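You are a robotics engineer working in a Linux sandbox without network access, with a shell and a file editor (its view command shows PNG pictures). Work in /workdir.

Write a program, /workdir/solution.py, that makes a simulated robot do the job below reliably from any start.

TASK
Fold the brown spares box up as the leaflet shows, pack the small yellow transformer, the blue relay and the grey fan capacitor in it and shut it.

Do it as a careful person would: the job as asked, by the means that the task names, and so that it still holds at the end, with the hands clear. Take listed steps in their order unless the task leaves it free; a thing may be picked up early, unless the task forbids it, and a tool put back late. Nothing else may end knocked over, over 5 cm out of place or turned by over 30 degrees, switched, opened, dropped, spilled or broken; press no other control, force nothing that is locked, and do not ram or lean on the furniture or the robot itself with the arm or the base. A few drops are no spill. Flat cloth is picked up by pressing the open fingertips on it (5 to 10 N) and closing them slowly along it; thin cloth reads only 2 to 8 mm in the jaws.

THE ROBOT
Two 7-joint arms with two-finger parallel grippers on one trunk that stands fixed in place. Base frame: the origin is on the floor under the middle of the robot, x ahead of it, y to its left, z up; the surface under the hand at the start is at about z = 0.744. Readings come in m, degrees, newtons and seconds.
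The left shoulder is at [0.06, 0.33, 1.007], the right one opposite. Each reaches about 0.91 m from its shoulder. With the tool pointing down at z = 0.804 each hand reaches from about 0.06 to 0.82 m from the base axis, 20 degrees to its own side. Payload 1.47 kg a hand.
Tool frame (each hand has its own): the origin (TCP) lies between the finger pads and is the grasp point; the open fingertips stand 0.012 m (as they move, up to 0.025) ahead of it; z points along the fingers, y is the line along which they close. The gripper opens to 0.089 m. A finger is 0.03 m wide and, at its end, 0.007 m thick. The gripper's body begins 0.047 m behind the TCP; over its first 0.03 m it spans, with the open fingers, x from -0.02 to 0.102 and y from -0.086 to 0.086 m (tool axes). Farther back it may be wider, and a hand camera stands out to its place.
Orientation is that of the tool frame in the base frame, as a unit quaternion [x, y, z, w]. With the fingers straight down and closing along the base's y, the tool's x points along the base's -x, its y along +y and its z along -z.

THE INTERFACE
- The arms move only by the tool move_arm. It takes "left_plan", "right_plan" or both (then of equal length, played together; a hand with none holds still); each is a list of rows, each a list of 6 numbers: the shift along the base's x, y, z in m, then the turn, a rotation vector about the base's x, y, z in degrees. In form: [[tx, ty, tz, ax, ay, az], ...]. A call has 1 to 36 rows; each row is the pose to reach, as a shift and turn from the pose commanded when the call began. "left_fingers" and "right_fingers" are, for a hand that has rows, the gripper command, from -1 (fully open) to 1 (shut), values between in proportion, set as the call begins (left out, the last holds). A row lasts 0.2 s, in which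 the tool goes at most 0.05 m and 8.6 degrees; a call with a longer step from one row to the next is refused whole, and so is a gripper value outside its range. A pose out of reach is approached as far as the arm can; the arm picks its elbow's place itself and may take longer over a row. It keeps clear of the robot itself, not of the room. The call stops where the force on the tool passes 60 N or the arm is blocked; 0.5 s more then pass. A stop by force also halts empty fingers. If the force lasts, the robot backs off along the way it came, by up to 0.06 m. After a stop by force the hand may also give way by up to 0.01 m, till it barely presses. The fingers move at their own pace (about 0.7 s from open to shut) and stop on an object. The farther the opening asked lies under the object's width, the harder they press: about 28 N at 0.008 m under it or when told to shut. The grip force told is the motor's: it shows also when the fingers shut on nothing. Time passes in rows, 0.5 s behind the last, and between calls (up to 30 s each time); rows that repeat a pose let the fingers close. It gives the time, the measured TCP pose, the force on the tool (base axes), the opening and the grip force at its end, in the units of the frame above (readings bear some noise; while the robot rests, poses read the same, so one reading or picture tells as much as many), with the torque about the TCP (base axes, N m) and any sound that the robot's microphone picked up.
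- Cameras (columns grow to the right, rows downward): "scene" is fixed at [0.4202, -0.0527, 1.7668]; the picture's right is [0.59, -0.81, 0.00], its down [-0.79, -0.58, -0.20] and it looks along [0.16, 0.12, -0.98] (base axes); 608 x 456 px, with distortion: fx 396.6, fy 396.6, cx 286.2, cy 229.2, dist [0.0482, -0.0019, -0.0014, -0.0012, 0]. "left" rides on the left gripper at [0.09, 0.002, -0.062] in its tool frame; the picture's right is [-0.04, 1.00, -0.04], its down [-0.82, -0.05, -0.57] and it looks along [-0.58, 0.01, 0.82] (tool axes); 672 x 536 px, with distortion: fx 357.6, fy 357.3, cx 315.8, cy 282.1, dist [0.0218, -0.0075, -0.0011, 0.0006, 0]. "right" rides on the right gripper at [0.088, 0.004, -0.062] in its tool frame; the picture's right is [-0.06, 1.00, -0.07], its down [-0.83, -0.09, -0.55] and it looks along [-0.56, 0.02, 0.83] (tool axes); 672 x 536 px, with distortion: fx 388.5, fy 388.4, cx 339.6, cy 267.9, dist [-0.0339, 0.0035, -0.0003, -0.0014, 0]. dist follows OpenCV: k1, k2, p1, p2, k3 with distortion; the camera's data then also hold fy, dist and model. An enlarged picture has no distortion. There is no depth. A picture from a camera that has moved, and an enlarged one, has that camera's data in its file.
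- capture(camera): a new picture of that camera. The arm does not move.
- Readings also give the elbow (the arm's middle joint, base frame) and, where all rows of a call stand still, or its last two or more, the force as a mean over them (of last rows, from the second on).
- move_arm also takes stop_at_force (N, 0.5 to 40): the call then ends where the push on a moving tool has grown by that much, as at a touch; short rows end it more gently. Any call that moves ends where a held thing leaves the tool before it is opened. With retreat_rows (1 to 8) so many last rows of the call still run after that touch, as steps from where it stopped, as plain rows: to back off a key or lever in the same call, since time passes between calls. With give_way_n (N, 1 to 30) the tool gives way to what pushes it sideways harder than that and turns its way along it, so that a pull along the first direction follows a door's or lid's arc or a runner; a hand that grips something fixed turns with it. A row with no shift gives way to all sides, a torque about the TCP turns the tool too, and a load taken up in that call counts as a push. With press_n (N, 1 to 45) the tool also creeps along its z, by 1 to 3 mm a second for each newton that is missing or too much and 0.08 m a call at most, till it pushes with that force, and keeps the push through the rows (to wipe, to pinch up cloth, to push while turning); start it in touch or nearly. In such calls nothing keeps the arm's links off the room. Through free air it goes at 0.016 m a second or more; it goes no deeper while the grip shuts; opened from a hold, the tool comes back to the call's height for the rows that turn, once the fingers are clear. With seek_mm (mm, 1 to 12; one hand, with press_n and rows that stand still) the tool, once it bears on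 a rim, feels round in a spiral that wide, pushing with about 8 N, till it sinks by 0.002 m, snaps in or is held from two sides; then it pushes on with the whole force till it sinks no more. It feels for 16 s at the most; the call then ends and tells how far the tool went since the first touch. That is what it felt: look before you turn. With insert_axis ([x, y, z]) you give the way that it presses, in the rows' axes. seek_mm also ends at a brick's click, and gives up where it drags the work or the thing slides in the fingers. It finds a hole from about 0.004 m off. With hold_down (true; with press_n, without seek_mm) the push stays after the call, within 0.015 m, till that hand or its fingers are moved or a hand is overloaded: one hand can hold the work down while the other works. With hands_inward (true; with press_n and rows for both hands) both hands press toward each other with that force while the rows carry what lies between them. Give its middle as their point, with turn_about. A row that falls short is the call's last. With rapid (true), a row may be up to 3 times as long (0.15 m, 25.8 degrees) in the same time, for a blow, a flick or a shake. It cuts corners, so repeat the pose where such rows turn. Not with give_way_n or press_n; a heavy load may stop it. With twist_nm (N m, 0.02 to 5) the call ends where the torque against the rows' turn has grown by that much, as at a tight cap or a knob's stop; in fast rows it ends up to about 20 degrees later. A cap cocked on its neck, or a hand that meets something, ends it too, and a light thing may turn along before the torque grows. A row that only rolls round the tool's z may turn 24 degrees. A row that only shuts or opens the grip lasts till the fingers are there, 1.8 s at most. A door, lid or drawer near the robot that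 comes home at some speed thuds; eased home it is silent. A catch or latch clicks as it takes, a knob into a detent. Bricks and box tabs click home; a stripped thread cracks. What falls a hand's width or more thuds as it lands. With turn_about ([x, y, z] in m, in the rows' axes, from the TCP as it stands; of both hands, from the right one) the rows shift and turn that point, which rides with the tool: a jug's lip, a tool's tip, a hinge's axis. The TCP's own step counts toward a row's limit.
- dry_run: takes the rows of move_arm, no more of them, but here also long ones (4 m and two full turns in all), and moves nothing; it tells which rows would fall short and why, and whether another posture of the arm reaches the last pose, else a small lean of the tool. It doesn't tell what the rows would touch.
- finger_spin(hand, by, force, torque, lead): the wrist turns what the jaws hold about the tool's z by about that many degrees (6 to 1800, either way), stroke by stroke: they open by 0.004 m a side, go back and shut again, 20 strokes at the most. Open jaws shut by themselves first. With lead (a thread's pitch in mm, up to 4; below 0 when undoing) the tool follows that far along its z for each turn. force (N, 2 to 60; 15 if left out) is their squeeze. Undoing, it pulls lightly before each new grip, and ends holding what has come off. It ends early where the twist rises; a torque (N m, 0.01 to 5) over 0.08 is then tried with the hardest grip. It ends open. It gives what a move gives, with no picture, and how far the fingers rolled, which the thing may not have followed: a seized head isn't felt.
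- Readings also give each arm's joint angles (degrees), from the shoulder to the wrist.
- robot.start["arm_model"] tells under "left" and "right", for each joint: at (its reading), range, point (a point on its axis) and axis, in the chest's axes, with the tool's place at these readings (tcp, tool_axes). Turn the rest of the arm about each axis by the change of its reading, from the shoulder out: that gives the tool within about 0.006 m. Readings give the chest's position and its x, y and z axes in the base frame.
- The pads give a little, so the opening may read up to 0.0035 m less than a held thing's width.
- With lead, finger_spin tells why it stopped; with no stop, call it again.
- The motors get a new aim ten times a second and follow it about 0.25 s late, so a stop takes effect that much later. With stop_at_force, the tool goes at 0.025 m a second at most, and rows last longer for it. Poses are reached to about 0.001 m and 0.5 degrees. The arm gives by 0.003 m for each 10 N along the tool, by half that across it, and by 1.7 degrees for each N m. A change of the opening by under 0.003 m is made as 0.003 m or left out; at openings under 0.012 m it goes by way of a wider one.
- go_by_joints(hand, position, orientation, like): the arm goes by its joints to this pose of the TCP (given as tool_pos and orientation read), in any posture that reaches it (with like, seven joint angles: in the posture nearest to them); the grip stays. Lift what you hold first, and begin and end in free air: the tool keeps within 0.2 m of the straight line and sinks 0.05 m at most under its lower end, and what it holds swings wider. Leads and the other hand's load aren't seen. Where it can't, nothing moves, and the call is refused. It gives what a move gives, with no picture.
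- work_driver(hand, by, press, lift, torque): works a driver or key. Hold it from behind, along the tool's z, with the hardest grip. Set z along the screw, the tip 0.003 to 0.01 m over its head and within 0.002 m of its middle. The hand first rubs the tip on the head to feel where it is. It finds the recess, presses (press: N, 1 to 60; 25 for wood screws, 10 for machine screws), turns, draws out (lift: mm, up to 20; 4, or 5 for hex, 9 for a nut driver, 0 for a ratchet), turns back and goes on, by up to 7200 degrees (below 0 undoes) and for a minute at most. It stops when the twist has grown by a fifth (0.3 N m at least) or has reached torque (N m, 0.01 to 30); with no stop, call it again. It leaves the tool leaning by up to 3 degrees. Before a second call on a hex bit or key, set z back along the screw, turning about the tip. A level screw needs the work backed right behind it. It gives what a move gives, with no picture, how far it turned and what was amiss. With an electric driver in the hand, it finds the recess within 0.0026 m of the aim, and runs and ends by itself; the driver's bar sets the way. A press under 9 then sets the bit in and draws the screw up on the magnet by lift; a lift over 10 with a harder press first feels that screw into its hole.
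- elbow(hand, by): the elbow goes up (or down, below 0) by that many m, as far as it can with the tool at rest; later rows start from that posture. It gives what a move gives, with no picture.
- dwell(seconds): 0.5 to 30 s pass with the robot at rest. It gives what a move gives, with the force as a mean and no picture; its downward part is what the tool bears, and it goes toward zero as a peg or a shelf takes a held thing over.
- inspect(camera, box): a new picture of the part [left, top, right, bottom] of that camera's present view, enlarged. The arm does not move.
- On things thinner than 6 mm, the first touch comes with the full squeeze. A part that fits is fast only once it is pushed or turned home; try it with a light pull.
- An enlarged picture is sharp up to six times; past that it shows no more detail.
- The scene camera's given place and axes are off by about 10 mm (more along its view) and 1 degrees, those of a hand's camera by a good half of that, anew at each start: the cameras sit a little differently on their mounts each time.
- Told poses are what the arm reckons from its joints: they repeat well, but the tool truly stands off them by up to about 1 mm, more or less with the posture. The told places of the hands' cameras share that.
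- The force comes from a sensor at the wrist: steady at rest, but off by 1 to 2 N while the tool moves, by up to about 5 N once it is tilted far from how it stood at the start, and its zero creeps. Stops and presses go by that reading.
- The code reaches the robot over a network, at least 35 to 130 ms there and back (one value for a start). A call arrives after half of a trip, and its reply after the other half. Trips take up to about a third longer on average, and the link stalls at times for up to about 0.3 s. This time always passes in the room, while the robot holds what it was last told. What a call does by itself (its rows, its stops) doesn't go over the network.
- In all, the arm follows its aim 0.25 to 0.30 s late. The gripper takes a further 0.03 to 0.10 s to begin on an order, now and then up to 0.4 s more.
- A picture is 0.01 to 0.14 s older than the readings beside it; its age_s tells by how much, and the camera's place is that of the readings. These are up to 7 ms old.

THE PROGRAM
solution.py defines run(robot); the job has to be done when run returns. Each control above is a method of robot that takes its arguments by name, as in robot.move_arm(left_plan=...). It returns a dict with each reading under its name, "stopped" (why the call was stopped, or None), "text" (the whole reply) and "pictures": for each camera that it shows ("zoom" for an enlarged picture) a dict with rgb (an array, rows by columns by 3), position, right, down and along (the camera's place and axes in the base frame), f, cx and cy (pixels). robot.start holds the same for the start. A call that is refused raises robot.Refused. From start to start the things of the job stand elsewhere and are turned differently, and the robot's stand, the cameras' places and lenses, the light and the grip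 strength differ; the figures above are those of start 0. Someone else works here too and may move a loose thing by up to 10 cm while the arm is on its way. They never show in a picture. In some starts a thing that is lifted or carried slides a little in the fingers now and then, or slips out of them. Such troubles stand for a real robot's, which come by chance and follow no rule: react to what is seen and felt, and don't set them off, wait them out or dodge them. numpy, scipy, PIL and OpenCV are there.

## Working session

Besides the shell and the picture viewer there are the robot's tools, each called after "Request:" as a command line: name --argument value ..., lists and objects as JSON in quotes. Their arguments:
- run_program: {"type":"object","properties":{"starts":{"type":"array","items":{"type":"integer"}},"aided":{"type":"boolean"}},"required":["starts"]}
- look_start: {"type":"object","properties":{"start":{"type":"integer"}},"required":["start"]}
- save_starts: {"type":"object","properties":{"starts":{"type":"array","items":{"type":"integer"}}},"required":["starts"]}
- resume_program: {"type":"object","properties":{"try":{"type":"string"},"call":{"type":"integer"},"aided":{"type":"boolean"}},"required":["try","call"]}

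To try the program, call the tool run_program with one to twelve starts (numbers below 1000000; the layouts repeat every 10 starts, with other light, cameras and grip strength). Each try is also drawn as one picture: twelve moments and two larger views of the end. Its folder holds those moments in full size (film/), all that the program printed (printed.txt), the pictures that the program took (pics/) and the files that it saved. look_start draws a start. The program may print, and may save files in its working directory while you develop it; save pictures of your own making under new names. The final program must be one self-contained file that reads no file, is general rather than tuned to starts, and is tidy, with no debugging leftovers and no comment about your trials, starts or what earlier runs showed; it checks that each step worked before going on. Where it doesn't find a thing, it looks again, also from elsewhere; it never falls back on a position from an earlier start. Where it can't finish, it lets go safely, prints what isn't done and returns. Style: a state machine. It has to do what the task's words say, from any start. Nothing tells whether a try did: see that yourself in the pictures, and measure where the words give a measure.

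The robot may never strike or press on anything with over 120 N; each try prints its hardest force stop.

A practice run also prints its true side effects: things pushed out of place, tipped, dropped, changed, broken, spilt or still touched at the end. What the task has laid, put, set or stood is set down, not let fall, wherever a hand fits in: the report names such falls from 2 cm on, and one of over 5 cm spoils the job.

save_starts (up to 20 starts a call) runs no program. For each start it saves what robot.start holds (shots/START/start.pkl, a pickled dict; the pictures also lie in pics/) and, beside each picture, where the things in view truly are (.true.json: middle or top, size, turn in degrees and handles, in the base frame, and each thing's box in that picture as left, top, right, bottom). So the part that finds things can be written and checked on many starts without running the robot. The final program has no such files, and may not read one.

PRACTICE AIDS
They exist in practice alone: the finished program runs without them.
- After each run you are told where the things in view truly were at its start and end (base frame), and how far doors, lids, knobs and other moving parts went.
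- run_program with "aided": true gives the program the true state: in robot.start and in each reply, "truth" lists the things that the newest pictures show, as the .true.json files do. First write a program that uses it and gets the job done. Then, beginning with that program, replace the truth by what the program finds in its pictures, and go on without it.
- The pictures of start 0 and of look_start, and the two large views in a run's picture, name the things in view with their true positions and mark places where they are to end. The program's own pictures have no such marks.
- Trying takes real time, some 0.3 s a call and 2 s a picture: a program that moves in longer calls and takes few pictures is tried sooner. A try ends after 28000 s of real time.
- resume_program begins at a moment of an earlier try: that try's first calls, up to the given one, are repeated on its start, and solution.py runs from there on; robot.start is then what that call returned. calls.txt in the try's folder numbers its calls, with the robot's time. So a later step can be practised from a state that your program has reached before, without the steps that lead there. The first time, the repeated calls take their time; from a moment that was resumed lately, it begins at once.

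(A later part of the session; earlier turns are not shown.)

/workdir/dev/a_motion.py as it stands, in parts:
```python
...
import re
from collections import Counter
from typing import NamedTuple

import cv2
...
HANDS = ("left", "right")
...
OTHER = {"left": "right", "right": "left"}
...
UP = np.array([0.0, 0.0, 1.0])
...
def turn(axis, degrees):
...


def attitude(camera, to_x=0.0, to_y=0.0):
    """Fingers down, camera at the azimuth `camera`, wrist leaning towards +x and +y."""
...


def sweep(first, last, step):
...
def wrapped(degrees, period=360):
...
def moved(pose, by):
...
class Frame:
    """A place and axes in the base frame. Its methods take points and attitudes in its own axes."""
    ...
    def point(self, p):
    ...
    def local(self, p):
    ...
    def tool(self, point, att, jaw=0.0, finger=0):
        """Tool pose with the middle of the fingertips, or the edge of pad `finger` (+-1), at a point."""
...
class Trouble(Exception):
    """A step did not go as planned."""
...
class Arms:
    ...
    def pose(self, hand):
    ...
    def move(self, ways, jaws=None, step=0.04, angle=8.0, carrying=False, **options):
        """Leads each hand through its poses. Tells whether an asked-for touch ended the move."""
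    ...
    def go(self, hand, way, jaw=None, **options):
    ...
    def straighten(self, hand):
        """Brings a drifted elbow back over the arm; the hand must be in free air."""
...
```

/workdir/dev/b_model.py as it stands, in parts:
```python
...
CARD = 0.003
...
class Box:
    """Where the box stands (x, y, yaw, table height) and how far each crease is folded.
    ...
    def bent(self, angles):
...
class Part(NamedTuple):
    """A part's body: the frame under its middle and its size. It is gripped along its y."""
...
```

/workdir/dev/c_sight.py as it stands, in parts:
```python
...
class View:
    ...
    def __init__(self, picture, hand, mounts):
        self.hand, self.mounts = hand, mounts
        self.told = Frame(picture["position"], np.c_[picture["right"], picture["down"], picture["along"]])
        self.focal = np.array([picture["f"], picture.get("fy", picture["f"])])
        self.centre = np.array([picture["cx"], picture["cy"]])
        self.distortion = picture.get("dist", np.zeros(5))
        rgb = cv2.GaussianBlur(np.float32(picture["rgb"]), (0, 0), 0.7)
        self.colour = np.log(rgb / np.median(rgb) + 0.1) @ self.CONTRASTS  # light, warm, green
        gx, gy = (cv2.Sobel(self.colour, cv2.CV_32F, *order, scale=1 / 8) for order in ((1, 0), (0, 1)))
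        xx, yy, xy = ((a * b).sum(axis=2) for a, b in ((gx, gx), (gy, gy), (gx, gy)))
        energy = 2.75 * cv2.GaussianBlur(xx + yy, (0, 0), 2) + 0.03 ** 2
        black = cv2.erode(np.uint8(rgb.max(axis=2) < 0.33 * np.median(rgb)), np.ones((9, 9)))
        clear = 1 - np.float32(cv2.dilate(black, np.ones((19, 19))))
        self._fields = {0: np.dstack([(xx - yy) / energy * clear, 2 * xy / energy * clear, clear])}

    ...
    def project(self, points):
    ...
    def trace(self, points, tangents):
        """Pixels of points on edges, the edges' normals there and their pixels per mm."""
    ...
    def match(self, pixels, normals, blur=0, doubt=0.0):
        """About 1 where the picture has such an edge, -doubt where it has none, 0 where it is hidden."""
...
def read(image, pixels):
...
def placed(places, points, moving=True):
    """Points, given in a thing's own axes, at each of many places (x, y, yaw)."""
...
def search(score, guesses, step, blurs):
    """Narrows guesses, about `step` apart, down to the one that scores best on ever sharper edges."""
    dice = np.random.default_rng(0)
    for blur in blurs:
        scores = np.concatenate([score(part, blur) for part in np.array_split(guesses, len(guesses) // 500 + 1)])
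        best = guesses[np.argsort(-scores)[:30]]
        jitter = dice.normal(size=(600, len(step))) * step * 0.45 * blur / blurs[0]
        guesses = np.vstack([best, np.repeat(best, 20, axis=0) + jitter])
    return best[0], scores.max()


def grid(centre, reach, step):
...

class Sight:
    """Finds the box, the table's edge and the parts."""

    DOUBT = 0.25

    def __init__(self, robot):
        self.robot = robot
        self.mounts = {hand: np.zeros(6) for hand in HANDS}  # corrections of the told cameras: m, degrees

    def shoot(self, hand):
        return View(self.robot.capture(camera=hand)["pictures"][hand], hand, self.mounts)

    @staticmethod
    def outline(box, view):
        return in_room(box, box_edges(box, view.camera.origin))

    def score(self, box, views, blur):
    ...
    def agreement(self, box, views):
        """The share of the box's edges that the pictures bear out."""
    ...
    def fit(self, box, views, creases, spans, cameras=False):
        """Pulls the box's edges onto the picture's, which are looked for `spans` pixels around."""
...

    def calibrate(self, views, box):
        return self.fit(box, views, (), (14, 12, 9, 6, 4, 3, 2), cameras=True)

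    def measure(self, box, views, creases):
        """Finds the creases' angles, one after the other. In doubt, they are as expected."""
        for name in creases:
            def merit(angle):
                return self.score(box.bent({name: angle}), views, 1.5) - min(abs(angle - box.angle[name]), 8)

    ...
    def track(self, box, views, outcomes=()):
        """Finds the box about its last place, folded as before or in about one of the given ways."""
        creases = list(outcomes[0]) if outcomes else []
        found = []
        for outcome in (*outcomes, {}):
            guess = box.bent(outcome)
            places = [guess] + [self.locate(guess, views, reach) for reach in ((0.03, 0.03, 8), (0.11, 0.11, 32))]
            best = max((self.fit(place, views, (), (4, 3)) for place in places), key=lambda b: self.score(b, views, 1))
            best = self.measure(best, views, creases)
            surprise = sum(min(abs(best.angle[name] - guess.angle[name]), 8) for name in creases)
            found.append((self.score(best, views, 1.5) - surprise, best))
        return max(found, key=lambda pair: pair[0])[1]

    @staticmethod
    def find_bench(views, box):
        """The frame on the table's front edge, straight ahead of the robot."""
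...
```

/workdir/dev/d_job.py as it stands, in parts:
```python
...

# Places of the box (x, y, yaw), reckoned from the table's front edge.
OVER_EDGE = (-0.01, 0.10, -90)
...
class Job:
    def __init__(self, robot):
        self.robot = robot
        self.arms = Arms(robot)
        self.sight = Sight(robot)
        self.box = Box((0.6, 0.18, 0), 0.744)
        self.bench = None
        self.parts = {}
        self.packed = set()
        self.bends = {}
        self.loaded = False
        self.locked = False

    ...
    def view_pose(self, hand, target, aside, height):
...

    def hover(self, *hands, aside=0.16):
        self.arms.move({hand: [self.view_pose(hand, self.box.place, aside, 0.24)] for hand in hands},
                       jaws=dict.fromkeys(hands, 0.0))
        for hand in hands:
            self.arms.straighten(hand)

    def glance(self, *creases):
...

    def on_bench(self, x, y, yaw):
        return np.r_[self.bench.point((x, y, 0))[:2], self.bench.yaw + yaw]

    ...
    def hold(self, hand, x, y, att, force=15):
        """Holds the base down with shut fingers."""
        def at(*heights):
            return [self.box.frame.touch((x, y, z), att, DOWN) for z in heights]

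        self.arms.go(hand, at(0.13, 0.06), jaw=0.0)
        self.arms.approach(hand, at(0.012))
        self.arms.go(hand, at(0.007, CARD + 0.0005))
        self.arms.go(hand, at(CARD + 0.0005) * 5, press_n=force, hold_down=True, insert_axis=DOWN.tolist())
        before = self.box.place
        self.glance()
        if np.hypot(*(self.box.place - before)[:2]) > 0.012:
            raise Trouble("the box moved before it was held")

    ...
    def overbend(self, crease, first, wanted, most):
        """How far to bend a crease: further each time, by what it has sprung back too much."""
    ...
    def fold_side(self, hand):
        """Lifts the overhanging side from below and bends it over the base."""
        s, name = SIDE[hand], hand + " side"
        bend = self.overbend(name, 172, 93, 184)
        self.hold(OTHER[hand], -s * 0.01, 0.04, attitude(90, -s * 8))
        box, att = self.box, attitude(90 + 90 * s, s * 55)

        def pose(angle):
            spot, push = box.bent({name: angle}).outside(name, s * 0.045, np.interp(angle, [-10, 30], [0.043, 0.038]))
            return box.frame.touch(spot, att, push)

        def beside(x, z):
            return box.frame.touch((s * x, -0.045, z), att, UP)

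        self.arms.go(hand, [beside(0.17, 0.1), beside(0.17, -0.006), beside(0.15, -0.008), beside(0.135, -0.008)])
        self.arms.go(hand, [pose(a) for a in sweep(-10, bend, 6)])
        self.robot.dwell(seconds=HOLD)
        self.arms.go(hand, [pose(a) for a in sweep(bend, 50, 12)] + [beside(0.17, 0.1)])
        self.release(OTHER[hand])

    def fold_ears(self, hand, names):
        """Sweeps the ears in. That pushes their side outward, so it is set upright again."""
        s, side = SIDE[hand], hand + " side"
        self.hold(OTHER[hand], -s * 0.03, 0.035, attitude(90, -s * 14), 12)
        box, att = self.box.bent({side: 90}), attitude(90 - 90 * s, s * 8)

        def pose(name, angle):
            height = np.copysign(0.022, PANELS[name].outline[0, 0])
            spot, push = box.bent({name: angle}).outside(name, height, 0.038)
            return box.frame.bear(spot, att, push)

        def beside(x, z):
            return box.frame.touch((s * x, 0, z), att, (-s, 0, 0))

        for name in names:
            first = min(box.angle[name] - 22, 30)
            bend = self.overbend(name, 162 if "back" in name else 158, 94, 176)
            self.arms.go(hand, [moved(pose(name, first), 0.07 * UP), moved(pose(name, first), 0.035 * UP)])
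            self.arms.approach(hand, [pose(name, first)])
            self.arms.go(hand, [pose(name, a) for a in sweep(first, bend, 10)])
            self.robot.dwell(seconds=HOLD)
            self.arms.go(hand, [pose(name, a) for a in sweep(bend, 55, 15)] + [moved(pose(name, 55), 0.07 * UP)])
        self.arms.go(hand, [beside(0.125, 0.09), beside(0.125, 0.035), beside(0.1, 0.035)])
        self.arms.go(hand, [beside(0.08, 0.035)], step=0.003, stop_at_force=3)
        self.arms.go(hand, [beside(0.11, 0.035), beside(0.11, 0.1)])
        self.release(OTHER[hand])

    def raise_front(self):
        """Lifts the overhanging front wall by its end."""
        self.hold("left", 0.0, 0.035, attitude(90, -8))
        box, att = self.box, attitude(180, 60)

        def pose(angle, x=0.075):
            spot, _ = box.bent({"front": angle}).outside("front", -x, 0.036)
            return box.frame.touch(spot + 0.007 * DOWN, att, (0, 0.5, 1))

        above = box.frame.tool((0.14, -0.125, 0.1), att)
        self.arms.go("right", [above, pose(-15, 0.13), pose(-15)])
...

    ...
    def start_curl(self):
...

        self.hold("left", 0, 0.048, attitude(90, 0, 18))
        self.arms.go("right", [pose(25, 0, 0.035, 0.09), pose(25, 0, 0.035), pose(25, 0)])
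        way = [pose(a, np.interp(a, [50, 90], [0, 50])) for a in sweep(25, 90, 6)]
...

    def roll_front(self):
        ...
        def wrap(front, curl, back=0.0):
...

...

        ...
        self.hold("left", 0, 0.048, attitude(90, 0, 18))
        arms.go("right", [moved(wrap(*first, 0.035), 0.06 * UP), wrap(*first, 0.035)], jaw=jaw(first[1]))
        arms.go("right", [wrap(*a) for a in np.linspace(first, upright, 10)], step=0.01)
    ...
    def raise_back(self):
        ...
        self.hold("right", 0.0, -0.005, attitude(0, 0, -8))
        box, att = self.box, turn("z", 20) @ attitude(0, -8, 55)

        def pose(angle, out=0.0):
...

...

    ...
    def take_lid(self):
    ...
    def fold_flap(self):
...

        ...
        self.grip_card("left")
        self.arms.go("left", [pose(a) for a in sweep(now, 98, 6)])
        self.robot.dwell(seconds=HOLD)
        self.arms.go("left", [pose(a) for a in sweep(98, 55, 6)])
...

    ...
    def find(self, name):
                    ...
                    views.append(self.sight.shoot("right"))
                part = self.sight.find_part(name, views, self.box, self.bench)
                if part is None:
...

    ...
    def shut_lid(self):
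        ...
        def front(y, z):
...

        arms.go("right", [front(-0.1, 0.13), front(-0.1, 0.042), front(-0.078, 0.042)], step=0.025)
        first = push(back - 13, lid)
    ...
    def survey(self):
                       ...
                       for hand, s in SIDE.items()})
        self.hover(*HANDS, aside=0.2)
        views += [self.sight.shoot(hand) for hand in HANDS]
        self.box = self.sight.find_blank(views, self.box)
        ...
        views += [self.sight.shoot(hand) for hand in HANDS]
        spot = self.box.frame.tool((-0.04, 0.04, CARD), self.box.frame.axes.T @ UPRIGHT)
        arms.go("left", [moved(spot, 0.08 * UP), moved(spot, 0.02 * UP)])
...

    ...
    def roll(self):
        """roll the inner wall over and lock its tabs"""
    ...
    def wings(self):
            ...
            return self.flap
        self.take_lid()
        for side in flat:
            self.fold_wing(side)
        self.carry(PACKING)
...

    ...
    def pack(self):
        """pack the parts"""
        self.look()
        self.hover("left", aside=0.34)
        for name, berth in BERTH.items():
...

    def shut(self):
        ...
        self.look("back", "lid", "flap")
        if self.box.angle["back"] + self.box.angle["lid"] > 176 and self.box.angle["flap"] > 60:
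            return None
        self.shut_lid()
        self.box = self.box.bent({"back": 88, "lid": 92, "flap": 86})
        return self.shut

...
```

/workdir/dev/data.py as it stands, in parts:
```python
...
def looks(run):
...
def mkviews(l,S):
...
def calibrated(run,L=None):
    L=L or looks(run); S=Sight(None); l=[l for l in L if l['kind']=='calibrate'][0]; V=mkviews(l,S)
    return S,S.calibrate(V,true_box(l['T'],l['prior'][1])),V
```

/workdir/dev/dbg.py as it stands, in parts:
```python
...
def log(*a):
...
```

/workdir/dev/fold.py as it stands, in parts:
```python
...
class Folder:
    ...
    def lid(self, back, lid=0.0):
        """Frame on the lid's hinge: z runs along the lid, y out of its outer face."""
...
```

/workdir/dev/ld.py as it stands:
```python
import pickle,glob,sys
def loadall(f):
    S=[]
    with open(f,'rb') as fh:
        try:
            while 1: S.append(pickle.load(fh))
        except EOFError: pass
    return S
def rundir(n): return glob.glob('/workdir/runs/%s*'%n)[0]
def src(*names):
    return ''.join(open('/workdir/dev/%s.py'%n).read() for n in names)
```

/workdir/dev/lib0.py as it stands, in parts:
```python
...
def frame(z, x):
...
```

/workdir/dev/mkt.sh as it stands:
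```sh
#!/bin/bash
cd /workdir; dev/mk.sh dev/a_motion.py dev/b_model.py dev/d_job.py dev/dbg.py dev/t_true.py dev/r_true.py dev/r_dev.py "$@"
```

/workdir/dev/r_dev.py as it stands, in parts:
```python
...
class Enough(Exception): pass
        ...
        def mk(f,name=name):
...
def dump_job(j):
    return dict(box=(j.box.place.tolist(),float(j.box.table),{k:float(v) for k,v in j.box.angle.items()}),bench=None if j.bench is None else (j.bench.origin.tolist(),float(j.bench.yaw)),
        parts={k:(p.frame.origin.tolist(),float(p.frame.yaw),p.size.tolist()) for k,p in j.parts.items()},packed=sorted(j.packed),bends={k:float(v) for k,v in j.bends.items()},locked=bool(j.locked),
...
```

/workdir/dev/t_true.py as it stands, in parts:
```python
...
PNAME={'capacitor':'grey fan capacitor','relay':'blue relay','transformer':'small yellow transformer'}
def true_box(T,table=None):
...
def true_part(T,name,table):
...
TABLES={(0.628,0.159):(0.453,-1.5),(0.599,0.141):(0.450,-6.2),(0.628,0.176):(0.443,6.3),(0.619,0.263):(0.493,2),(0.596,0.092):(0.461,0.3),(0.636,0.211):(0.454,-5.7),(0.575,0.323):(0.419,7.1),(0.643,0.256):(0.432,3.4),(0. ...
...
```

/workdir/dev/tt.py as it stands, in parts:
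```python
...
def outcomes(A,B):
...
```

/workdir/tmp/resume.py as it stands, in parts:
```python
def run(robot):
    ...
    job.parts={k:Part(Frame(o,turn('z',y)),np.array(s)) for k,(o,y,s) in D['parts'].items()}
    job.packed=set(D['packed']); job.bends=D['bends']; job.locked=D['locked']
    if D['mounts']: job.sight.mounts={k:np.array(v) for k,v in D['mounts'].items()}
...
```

View /workdir/tmp/a.png

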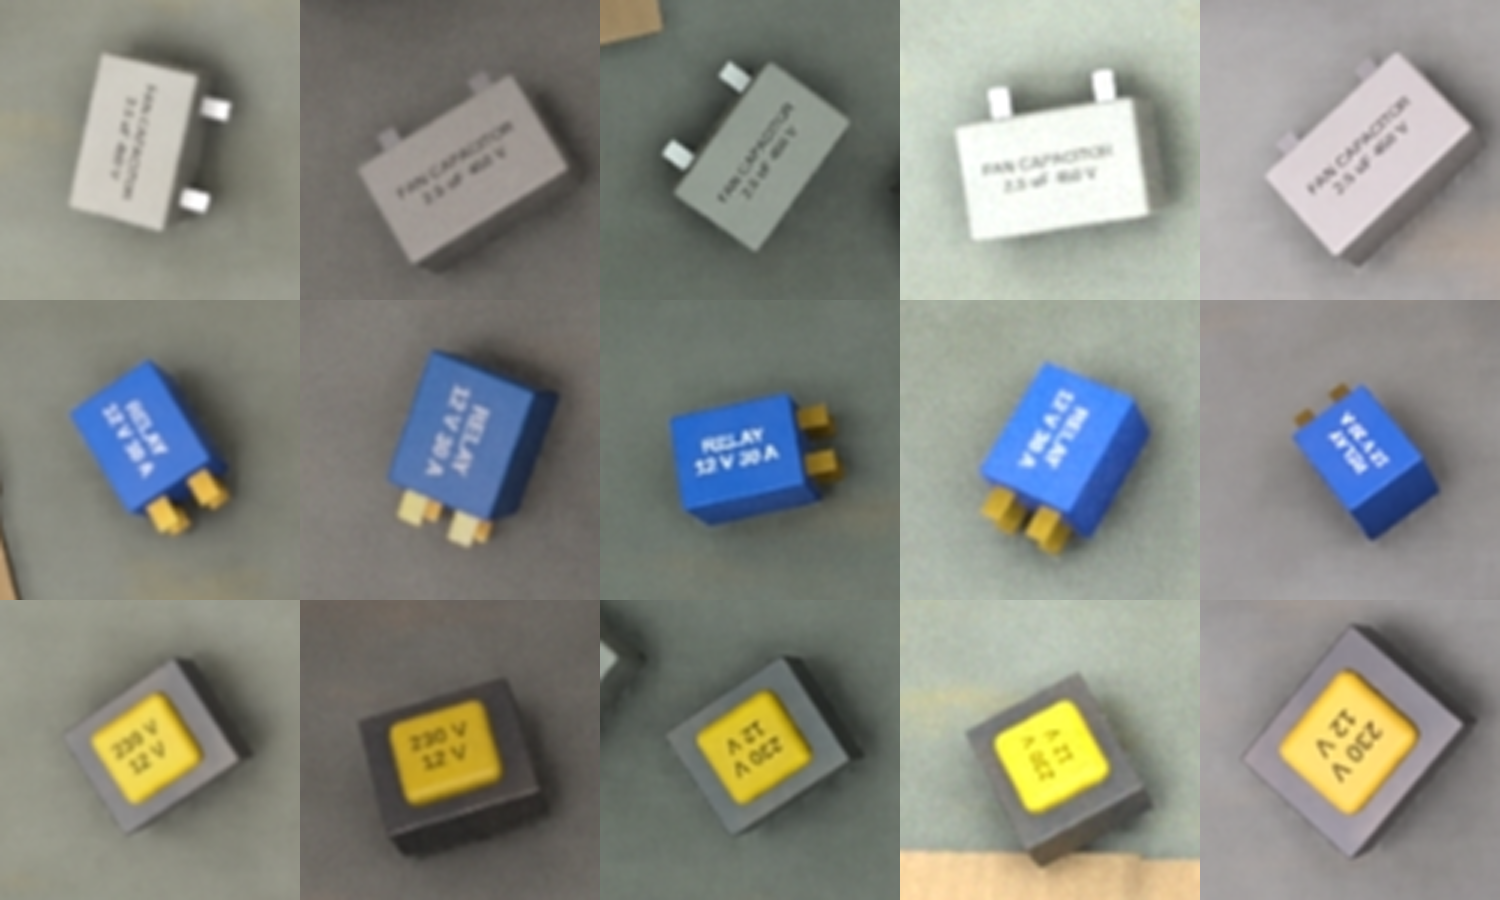

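```bash
cd /workdir/dev; python3 - <<'EOF'
s=open('c_sight.py').read()
s=s.replace("np.ones((9, 9))","np.ones((15, 15))").replace("np.ones((19, 19))","np.ones((25, 25))")
s=s.replace('''        self.colour = np.log(rgb / np.median(rgb) + 0.1) @ self.CONTRASTS  # light, warm, green
        gx, gy = (cv2.Sobel(self.colour,''','''        colour = np.log(rgb / np.median(rgb) + 0.1) @ self.CONTRASTS  # light, warm, green
        self.colour = cv2.GaussianBlur(colour, (0, 0), 5)
        gx, gy = (cv2.Sobel(colour,''')
s=s.replace('''class Sight:
    """Finds the box, the table's edge and the parts."""

    DOUBT = 0.25
''','''class Sight:
    """Finds the box, the table's edge and the parts."""

    DOUBT = 0.25
    # The usual size of each part's body, and the least and the most (light, warm, green) of its top.
    LOOKS = {"capacitor": ((0.028, 0.047, 0.020), (0.05, -0.2, -0.2), (1.2, 0.28, 0.22)),
             "relay": ((0.035, 0.028, 0.021), (-1, -3, -0.5), (1.2, -0.25, 0.5)),
             "transformer": ((0.041, 0.0355, 0.019), (-1, 0.45, 0.2), (1.2, 3, 2))}
''')
s+='''
    def find_part(self, name, views, bench):
        """Fits a level rectangle, the part's top, to the edges round every spot of its colour."""
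        usual, least, most = self.LOOKS[name]
        side = grid((0.5, 0, 1), (0, 0.4, 0), (1, 0.133, 1))
        rim = np.vstack([side @ turn("z", a).T for a in (0, 90, 180, 270)])
        tangents = np.repeat([turn("z", a)[:, 1] for a in (0, 90, 180, 270)], len(side), axis=0)

        def score(guesses, blur):
            places, sizes = guesses[:, :3], guesses[:, 3:]
            edges = placed(places, rim * sizes[:, None] + bench.origin * UP), placed(places, tangents, False)
            found = np.mean([view.match(*view.trace(*edges)[:2], blur) for view in views], axis=0)
            sides = found.reshape(len(guesses), 4, -1).mean(axis=2)
            return sides.mean(axis=1) + sides.min(axis=1) - (((sizes - size) / 0.025) ** 2).sum(axis=1)

        for face in range(3):
            size = np.roll(usual, face)
            spots = bench.point(grid((0.21, -0.07, size[2]), (0.21, 0.55, 0), (0.005, 0.005, 1)))
            for view in views:
                colour = read(view.colour, view.project(spots))
                spots = spots[((least < colour) & (colour < most)).all(axis=1)]
            if len(spots):
                guesses = np.array([(x, y, yaw, *size) for x, y, _ in spots for yaw in range(0, 180, 15)])
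                best, quality = search(score, guesses, (0.004, 0.004, 12, 0.005, 0.005, 0.004), (3, 2, 1.4, 1, 0.7, 0.7))
                self.q=quality
                if quality > 0.6:
                    return Part(Frame((*best[:2], bench.origin[2]), turn("z", best[2])), best[3:])
        return None
'''
open('c_sight.py','w').write(s)
EOF
cat > tp.py <<'EOF'
exec(open('/workdir/dev/data.py').read())
cv2.setNumThreads(1)
_s=search; Q=[]
def search(*a):
    r=_s(*a); Q.append(r[1]); return r
for run in sys.argv[1:]:
    run,_,cal=run.partition(':'); L=looks(run); S,box,V=calibrated(cal or run); bench=S.find_bench(V[-4:],box); R={n:[] for n in PNAME}; N={n:[-1] for n in PNAME}; t0=time.time(); n=0
    for i,l in enumerate(L):
        if l['kind']!='part': continue
        V=mkviews(l,S)
        for name in PNAME:
            T=true_part(l['T'],name,box.table); del Q[:]; p=S.find_part(name,V,bench); n+=1
            px=np.array([v.project(T.frame.point((0,0,0.02))) for v in V]); inview=px.min()>35 and (px<(637,500)).all() and all(read(v._fields[0],grid(q,(25,25),(25,25)))[:,2].min()>0.5 for v,q in zip(V,px))
            e=p and T.frame.local(p.frame.origin)*1000
            if p and np.hypot(*e[:2])<12:
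                R[name].append((Q[-1],abs(e[0]),e[1],wrapped(p.frame.yaw-T.frame.yaw,180),*p.size*1000)) if inview else 0
                if len(Q)>1 or abs(wrapped(p.frame.yaw-T.frame.yaw,180))>6: print('  odd',i,name,inview,np.array(Q),e,p.size,wrapped(p.frame.yaw-T.frame.yaw,180))
            elif p: print('  FALSE',i,name,inview,np.array(Q),p.frame.origin,p.size)
            elif inview: print('  MISS',i,name,np.array(Q))
            elif px.min()<-30 or (px>(700,570)).any(): N[name]+=Q
    print(run,'t%.2f'%((time.time()-t0)/n))
    for name in PNAME: print(' ',name[:5],len(R[name]),np.min(R[name],0).round(2),np.max(R[name],0).round(1),'neg %d %.2f'%(len(N[name])-1,max(N[name])))
EOF
cat > tp.sh <<'EOF'
export OMP_NUM_THREADS=1 OPENBLAS_NUM_THREADS=1
python3 tp.py 053_start4 053_start1 043_start3 > ../tmp/o4.txt 2>&1 &  python3 tp.py 053_start6 053_start9 > ../tmp/o6.txt 2>&1; wait; cat ../tmp/o4.txt ../tmp/o6.txt
EOF
bash tp.sh
```

```text
Traceback (most recent call last):
  File "/workdir/dev/tp.py", line 12, in <module>
    T=true_part(l['T'],name,box.table); del Q[:]; p=S.find_part(name,V,bench); n+=1
                                                    ~~~~~~~~~~~^^^^^^^^^^^^^^
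  File "<string>", line 294, in find_part
  File "/workdir/dev/tp.py", line 5, in search
    r=_s(*a); Q.append(r[1]); return r
  File "<string>", line 80, in search
ValueError: operands could not be broadcast together with shapes (480,6) (600,6) 
  odd 3 transformer True [0.929] [-2.647  0.37   0.   ] [0.034 0.035 0.018] -89.00153291527643
  FALSE 8 relay False [0.673] [ 0.694 -0.014  0.732] [0.036 0.022 0.023]
Traceback (most recent call last):
  File "/workdir/dev/tp.py", line 12, in <module>
    T=true_part(l['T'],name,box.table); del Q[:]; p=S.find_part(name,V,bench); n+=1
                                                    ~~~~~~~~~~~^^^^^^^^^^^^^^
  File "<string>", line 294, in find_part
  File "/workdir/dev/tp.py", line 5, in search
    r=_s(*a); Q.append(r[1]); return r
  File "<string>", line 80, in search
ValueError: operands could not be broadcast together with shapes (480,6) (600,6) 
```

```bash
cd /workdir/dev; python3 - <<'EOF'
s=open('c_sight.py').read()
s=s.replace("np.repeat(best, 20, axis=0) + jitter","np.resize(best, jitter.shape) + jitter").replace("(sizes - size) / 0.025","(sizes - size) / 0.018")
open('c_sight.py','w').write(s)
EOF
sed -i "s/np.array(Q),p.frame.origin,p.size)/np.array(Q),e,p.size)/" tp.py; bash tp.sh
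```

```text
053_start4 t0.17
  capac 15 [ 1.2   3.52 -1.02 -1.2  29.17 46.63 16.24] [ 1.4  5.8  1.   0.9 30.4 47.9 20.1] neg 9 0.27
  relay 16 [ 1.1   3.76 -0.68 -1.59 33.43 26.48 20.03] [ 1.2  4.6  1.4  1.2 34.6 28.  22.9] neg 0 -1.00
  trans 8 [ 0.96  0.02 -2.95 -0.82 42.73 33.04 16.75] [ 1.5  1.5 -0.4  0.9 43.8 37.8 19.9] neg 7 0.14
053_start1 t0.22
  capac 17 [ 1.09  3.72 -2.35 -1.48 28.37 45.1  18.38] [ 1.4  6.1  1.1  0.9 29.2 46.4 23.1] neg 15 0.21
  relay 17 [ 0.89  4.08 -2.23 -1.54 35.72 27.78 17.98] [ 1.3  6.6 -0.4  0.8 36.9 29.8 23.4] neg 0 -1.00
  trans 14 [ 0.77  0.1   0.98 -0.9  39.02 30.15 15.83] [ 1.4  1.7  3.9  1.2 40.  34.6 22.6] neg 5 0.28
043_start3 t0.19
  capac 9 [ 1.18  1.14 -2.27 -1.21 30.43 48.3  15.81] [ 1.4  2.7  1.3  1.3 31.2 49.6 20.4] neg 6 0.19
  relay 9 [ 1.05  0.42 -1.73 -1.25 32.41 26.05 16.69] [ 1.3  2.6  0.5  0.6 33.3 26.8 22.6] neg 0 -1.00
  trans 9 [ 1.13  1.47 -1.63 -0.47 42.67 36.84 15.77] [ 1.5  3.4 -0.3  1.  44.8 37.8 20. ] neg 0 -1.00
  FALSE 8 relay False [0.492 0.62 ] [ -3.817 -15.676   0.   ] [0.022 0.036 0.024]
053_start6 t0.23
  capac 9 [ 1.21  2.71 -1.2  -1.25 28.59 45.19 17.13] [ 1.3  4.1 -0.2  1.2 29.2 46.4 21. ] neg 12 0.33
  relay 12 [ 1.    2.65 -0.01 -0.97 36.15 28.77 18.18] [ 1.3  4.5  3.1  1.  37.3 30.3 24. ] neg 0 -1.00
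  trans 12 [ 0.89  0.11 -0.18 -0.86 39.64 34.02 17.88] [ 1.5  1.2  1.5  0.6 40.7 34.8 20.4] neg 5 0.22
053_start9 t0.23
  capac 13 [ 1.07  3.28 -0.17 -0.81 28.41 45.34 17.84] [ 1.3  4.8  1.7  1.2 29.5 46.5 21.6] neg 15 0.25
  relay 14 [ 0.87  3.29 -1.7  -0.85 36.91 29.59 20.49] [ 1.1  5.4 -0.   1.2 38.6 31.3 25.2] neg 0 -1.00
  trans 9 [ 0.92  0.17 -2.82 -1.08 35.94 32.4  18.34] [ 1.4  5.   3.2  0.7 44.4 38.1 20.5] neg 5 0.26
```

```bash
cd /workdir/dev; python3 - <<'EOF'
s=open('c_sight.py').read()
def rep(a,b,n=1):
    global s
    assert s.count(a)>=1,a
    s=s.replace(a,b)
rep("(sizes - size) / 0.018","(sizes - size) / 0.013")
rep("                self.q=quality\n","")
rep("quality > 0.6","quality > 0.55")
rep('''    def calibrate(self, views, box):
        return self.fit(box, views, (), (14, 12, 9, 6, 4, 3, 2), cameras=True)
''','''    def calibrate(self, views, box):
        """Corrects the cameras' mounts, so that all views of the flat blank agree."""
        self.mounts.update({hand: np.zeros(6) for hand in HANDS})
        box = self.fit(box, views, (), (14, 12, 9, 6, 4, 3, 2), cameras=True)
        if self.agreement(box, views) < 0.6:
            raise Trouble("the blank is not to be seen")
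        return box
''')
rep('''        """Finds the box about its last place, folded as before or in about one of the given ways."""''','''        """The box near its last place, folded as before or about as in one of the outcomes; else None."""''')
rep('''        return max(found, key=lambda pair: pair[0])[1]
''','''        _, best = max(found, key=lambda pair: pair[0])
        return best if self.agreement(best, views) > 0.42 else None
''')
open('c_sight.py','w').write(s)

s=open('a_motion.py').read()
rep("from collections import Counter\n","from collections import Counter\nfrom itertools import cycle\n")
open('a_motion.py','w').write(s)

s=open('d_job.py').read()
rep('''        self.box = Box((0.6, 0.18, 0), 0.744)
        self.bench = None
''','''        self.lookouts = cycle(LOOKOUTS)
        self.box = None
        self.outcomes = ()
        self.bench = None
''')
rep('''# Places of the box (x, y, yaw), reckoned''','''ROUGH_TABLE = 0.744
LOOKOUTS = [(0.6, y, 0) for y in (0.18, 0.03, 0.3, -0.15)]

# Places of the box (x, y, yaw), reckoned''')
old=s[s.index('    def hover(self'):s.index('    def on_bench(self')]
rep(old,'''    def hover(self, *hands, aside=0.16, height=0.24):
        """Brings hands over the tray or, once that is finished, nearer to the lid."""
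        target = self.box.frame.point((0, 0.05 * self.locked, 0))
        self.arms.move({hand: [self.view_pose(hand, target, aside, height)] for hand in hands},
                       jaws=dict.fromkeys(hands, 0.0))
        for hand in hands:
            self.arms.straighten(hand)

    def expect(self, *outcomes):
        """Names the angles at which the coming step may leave its creases; the next look measures them."""
        self.outcomes = outcomes

    def look(self):
        for aside, height in ((0.16, 0.24), (0.22, 0.3), (0.12, 0.3)):
            self.hover(*HANDS, aside=aside, height=height)
            box = self.sight.track(self.box, [self.sight.shoot(hand) for hand in HANDS], self.outcomes)
            if box:
                self.box, self.outcomes = box, ()
                return
        raise Trouble("the box is not to be seen")

''')
rep('''        before = self.box.place
        self.glance()
''','''        before = self.box.place
        self.box = self.sight.track(self.box, [self.sight.shoot(OTHER[hand])]) or self.box
''')
rep('''        bend = self.overbend(name, 172, 93, 184)
        self.hold(OTHER[hand], -s * 0.01, 0.04, attitude(90, -s * 8))
''','''        self.hold(OTHER[hand], -s * 0.01, 0.04, attitude(90, -s * 8))
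        self.expect({name: 91, hand + " front ear": -38, hand + " back ear": -38})
        bend = self.overbend(name, 172, 93, 184)
''')
rep('''        box, att = self.box.bent({side: 90}), attitude(90 - 90 * s, s * 8)
''','''        self.expect({name: 92 if "back" in name else 89 for name in names})
        box, att = self.box.bent({side: 90}), attitude(90 - 90 * s, s * 8)
''')
rep('''        box, att = self.box, attitude(180, 60)
''','''        self.expect({"front": 47})
        box, att = self.box, attitude(180, 60)
''')
rep('''        self.arms.go("right", [pose(25, 0, 0.035, 0.09)''','''        self.expect({"front": 52, "inner": 41})
        self.arms.go("right", [pose(25, 0, 0.035, 0.09)''')
rep('''        arms.go("right", [moved(wrap(*first, 0.035), 0.06 * UP)''','''        self.expect({"front": 90, "inner": 179}, {"front": 52, "inner": 105})
        arms.go("right", [moved(wrap(*first, 0.035), 0.06 * UP)''')
rep('''        box, att = self.box, turn("z", 20) @ attitude(0, -8, 55)
''','''        self.expect({"back": 41})
        box, att = self.box, turn("z", 20) @ attitude(0, -8, 55)
''')
rep('''        self.take_lid()
''','''        self.take_lid()
        self.expect({"back": 41, **{side + " wing": 96 for side in flat}})
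''')
rep('''        self.arms.go("left", [pose(a) for a in sweep(now, 98, 6)])
''','''        self.expect({"flap": 55})
        self.arms.go("left", [pose(a) for a in sweep(now, 98, 6)])
''')
rep('''        arms.go("right", [front(-0.1, 0.13)''','''        self.expect({"back": 88, "lid": 92, "flap": 87}, {"back": 50, "lid": 44, "flap": 60}, {"back": 45, "lid": 20})
        arms.go("right", [front(-0.1, 0.13)''')
rep('''        self.box = self.box.bent({"back": 88, "lid": 92, "flap": 86})
''','')
rep(''' > 176 and self.box.angle["flap"] > 60:''',''' > 176:''')
import re
s=re.sub(r'self\.look\(.+\)\n','self.look()\n',s)
rep("self.sight.find_part(name, views, self.box, self.bench)","self.sight.find_part(name, views, self.bench)")
rep('''        self.hover(*HANDS, aside=0.2)
''','''        self.box = Box(next(self.lookouts), ROUGH_TABLE)
        self.hover(*HANDS, aside=0.2)
''')
rep('''        spot = self.box.frame.tool((-0.04, 0.04, CARD)''','''        self.box = self.sight.calibrate(views, self.box)
        spot = self.box.frame.tool((-0.02, 0.03, CARD)''')
open('d_job.py','w').write(s)
EOF
cat > r_real.py <<'EOF'


RealSight=Sight
SH={'left side':'LS','right side':'RS','left front ear':'LFE','right front ear':'RFE','left back ear':'LBE','right back ear':'RBE','front':'FW','inner':'IW','back':'BW','lid':'LID','flap':'FL','left wing':'LW','right wing':'RW'}
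class Sight(RealSight):
    n=0
    def shoot(s,hand):
        v=super().shoot(hand); v.info=dict(n=s.n,hand=hand); s.n+=1; return v
    def note(s,kind,views,box,**kw):
        with open('looks.pkl','ab') as f: pickle.dump(dict(kind=kind,call=s.robot.n,views=[v.info for v in views],T=s.robot.T,mounts=s.mounts,prior=box and (box.place,box.table,box.angle),**kw),f)
    def tell(s,kind,b,views,creases=()):
        if not b: return log('SEE',kind,'NONE !!')
        T=true_box(s.robot.T) if s.robot.T else b; e=(b.place-T.place)*(1e3,1e3,1); a=s.agreement(b,views)
        bad=np.hypot(*e[:2])>2.8 or abs(e[2])>1.3 or a<0.52 or any(abs(b.angle[c]-T.angle[c])>4.5 and not (c=='flap' and T.angle[c]>75) for c in creases)
        log('SEE',kind,'v%d (%.0f %.0f %.1f) err %.1f %.1f %.1f agr %.2f'%(len(views),*b.place*(1e3,1e3,1),*e,a),*['%s=%.0f/%.0f'%(SH[c],b.angle[c],T.angle[c]) for c in creases],'!!'*int(bad))
    def track(s,box,views,outcomes=()):
        s.note('track',views,box,outcomes=outcomes); b=super().track(box,views,outcomes); s.tell('track',b,views,outcomes[0] if outcomes else ()); return b
    def find_blank(s,views,box): s.note('blank',views,box); return super().find_blank(views,box)
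    def calibrate(s,views,box):
        s.note('calibrate',views,box); b=super().calibrate(views,box)
        if box.table!=ROUGH_TABLE: s.tell('calibrate',b,views)
        return b
    def find_bench(s,views,box):
        s.note('bench',views,box); b=super().find_bench(views,box); x,a=TABLES[min(TABLES,key=lambda k:np.hypot(*(box.place[:2]-k)))]
        log('SEE bench',b.origin,'%.1f'%b.yaw,(x,a),'!!'*int(abs(b.origin[0]-x)>0.01)); return b
    def find_part(s,name,views,bench):
        s.note('part',views,None,name=name); p=super().find_part(name,views,bench)
        if not p: return log('SEE',name,'NONE !!')
        T=true_part(s.robot.T,name,bench.origin[2]) if s.robot.T else p; e=T.frame.local(p.frame.origin)*1000; a=wrapped(p.frame.yaw-T.frame.yaw,180)
        log('SEE',name,'(%.0f %.0f %.0f) size %.0f %.0f %.0f err %.1f %.1f %.0f'%(*p.frame.origin[:2]*1000,p.frame.yaw,*p.size*1000,*e[:2],a),'!!'*int(abs(e[0])>8 or abs(e[1])>4 or abs(a)>5)); return p
EOF
cat > mkr.sh <<'EOF'
#!/bin/bash
cd /workdir; dev/mk.sh dev/a_motion.py dev/b_model.py dev/c_sight.py dev/d_job.py dev/dbg.py dev/t_true.py dev/r_real.py dev/r_dev.py "$@"
EOF
chmod +x mkr.sh; sed -i "s/if l\['kind'\]=='calibrate'\]\[0\]/if l['kind']=='calibrate'][-1]/; s/S.calibrate(V,true_box(l\['T'\],l\['prior'\]\[1\]))/S.calibrate(V,Box(*l['prior']))/" data.py
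sed -i "s/return dict(box=(j.box/return j.box and dict(outcomes=j.outcomes,box=(j.box/" r_dev.py
sed -i "s/job.locked=D\['locked'\]/job.locked=D['locked']; job.outcomes=D.get('outcomes',())/" resume.py
sed -i "s/        if not re.match(r'\\\\d+ ',l): print/        if l.startswith('SEE') and '!!' not in l: continue\n&/" s.py; grep -n SEE s.py
./mkr.sh
```

```text
11:        if l.startswith('SEE') and '!!' not in l: continue
```

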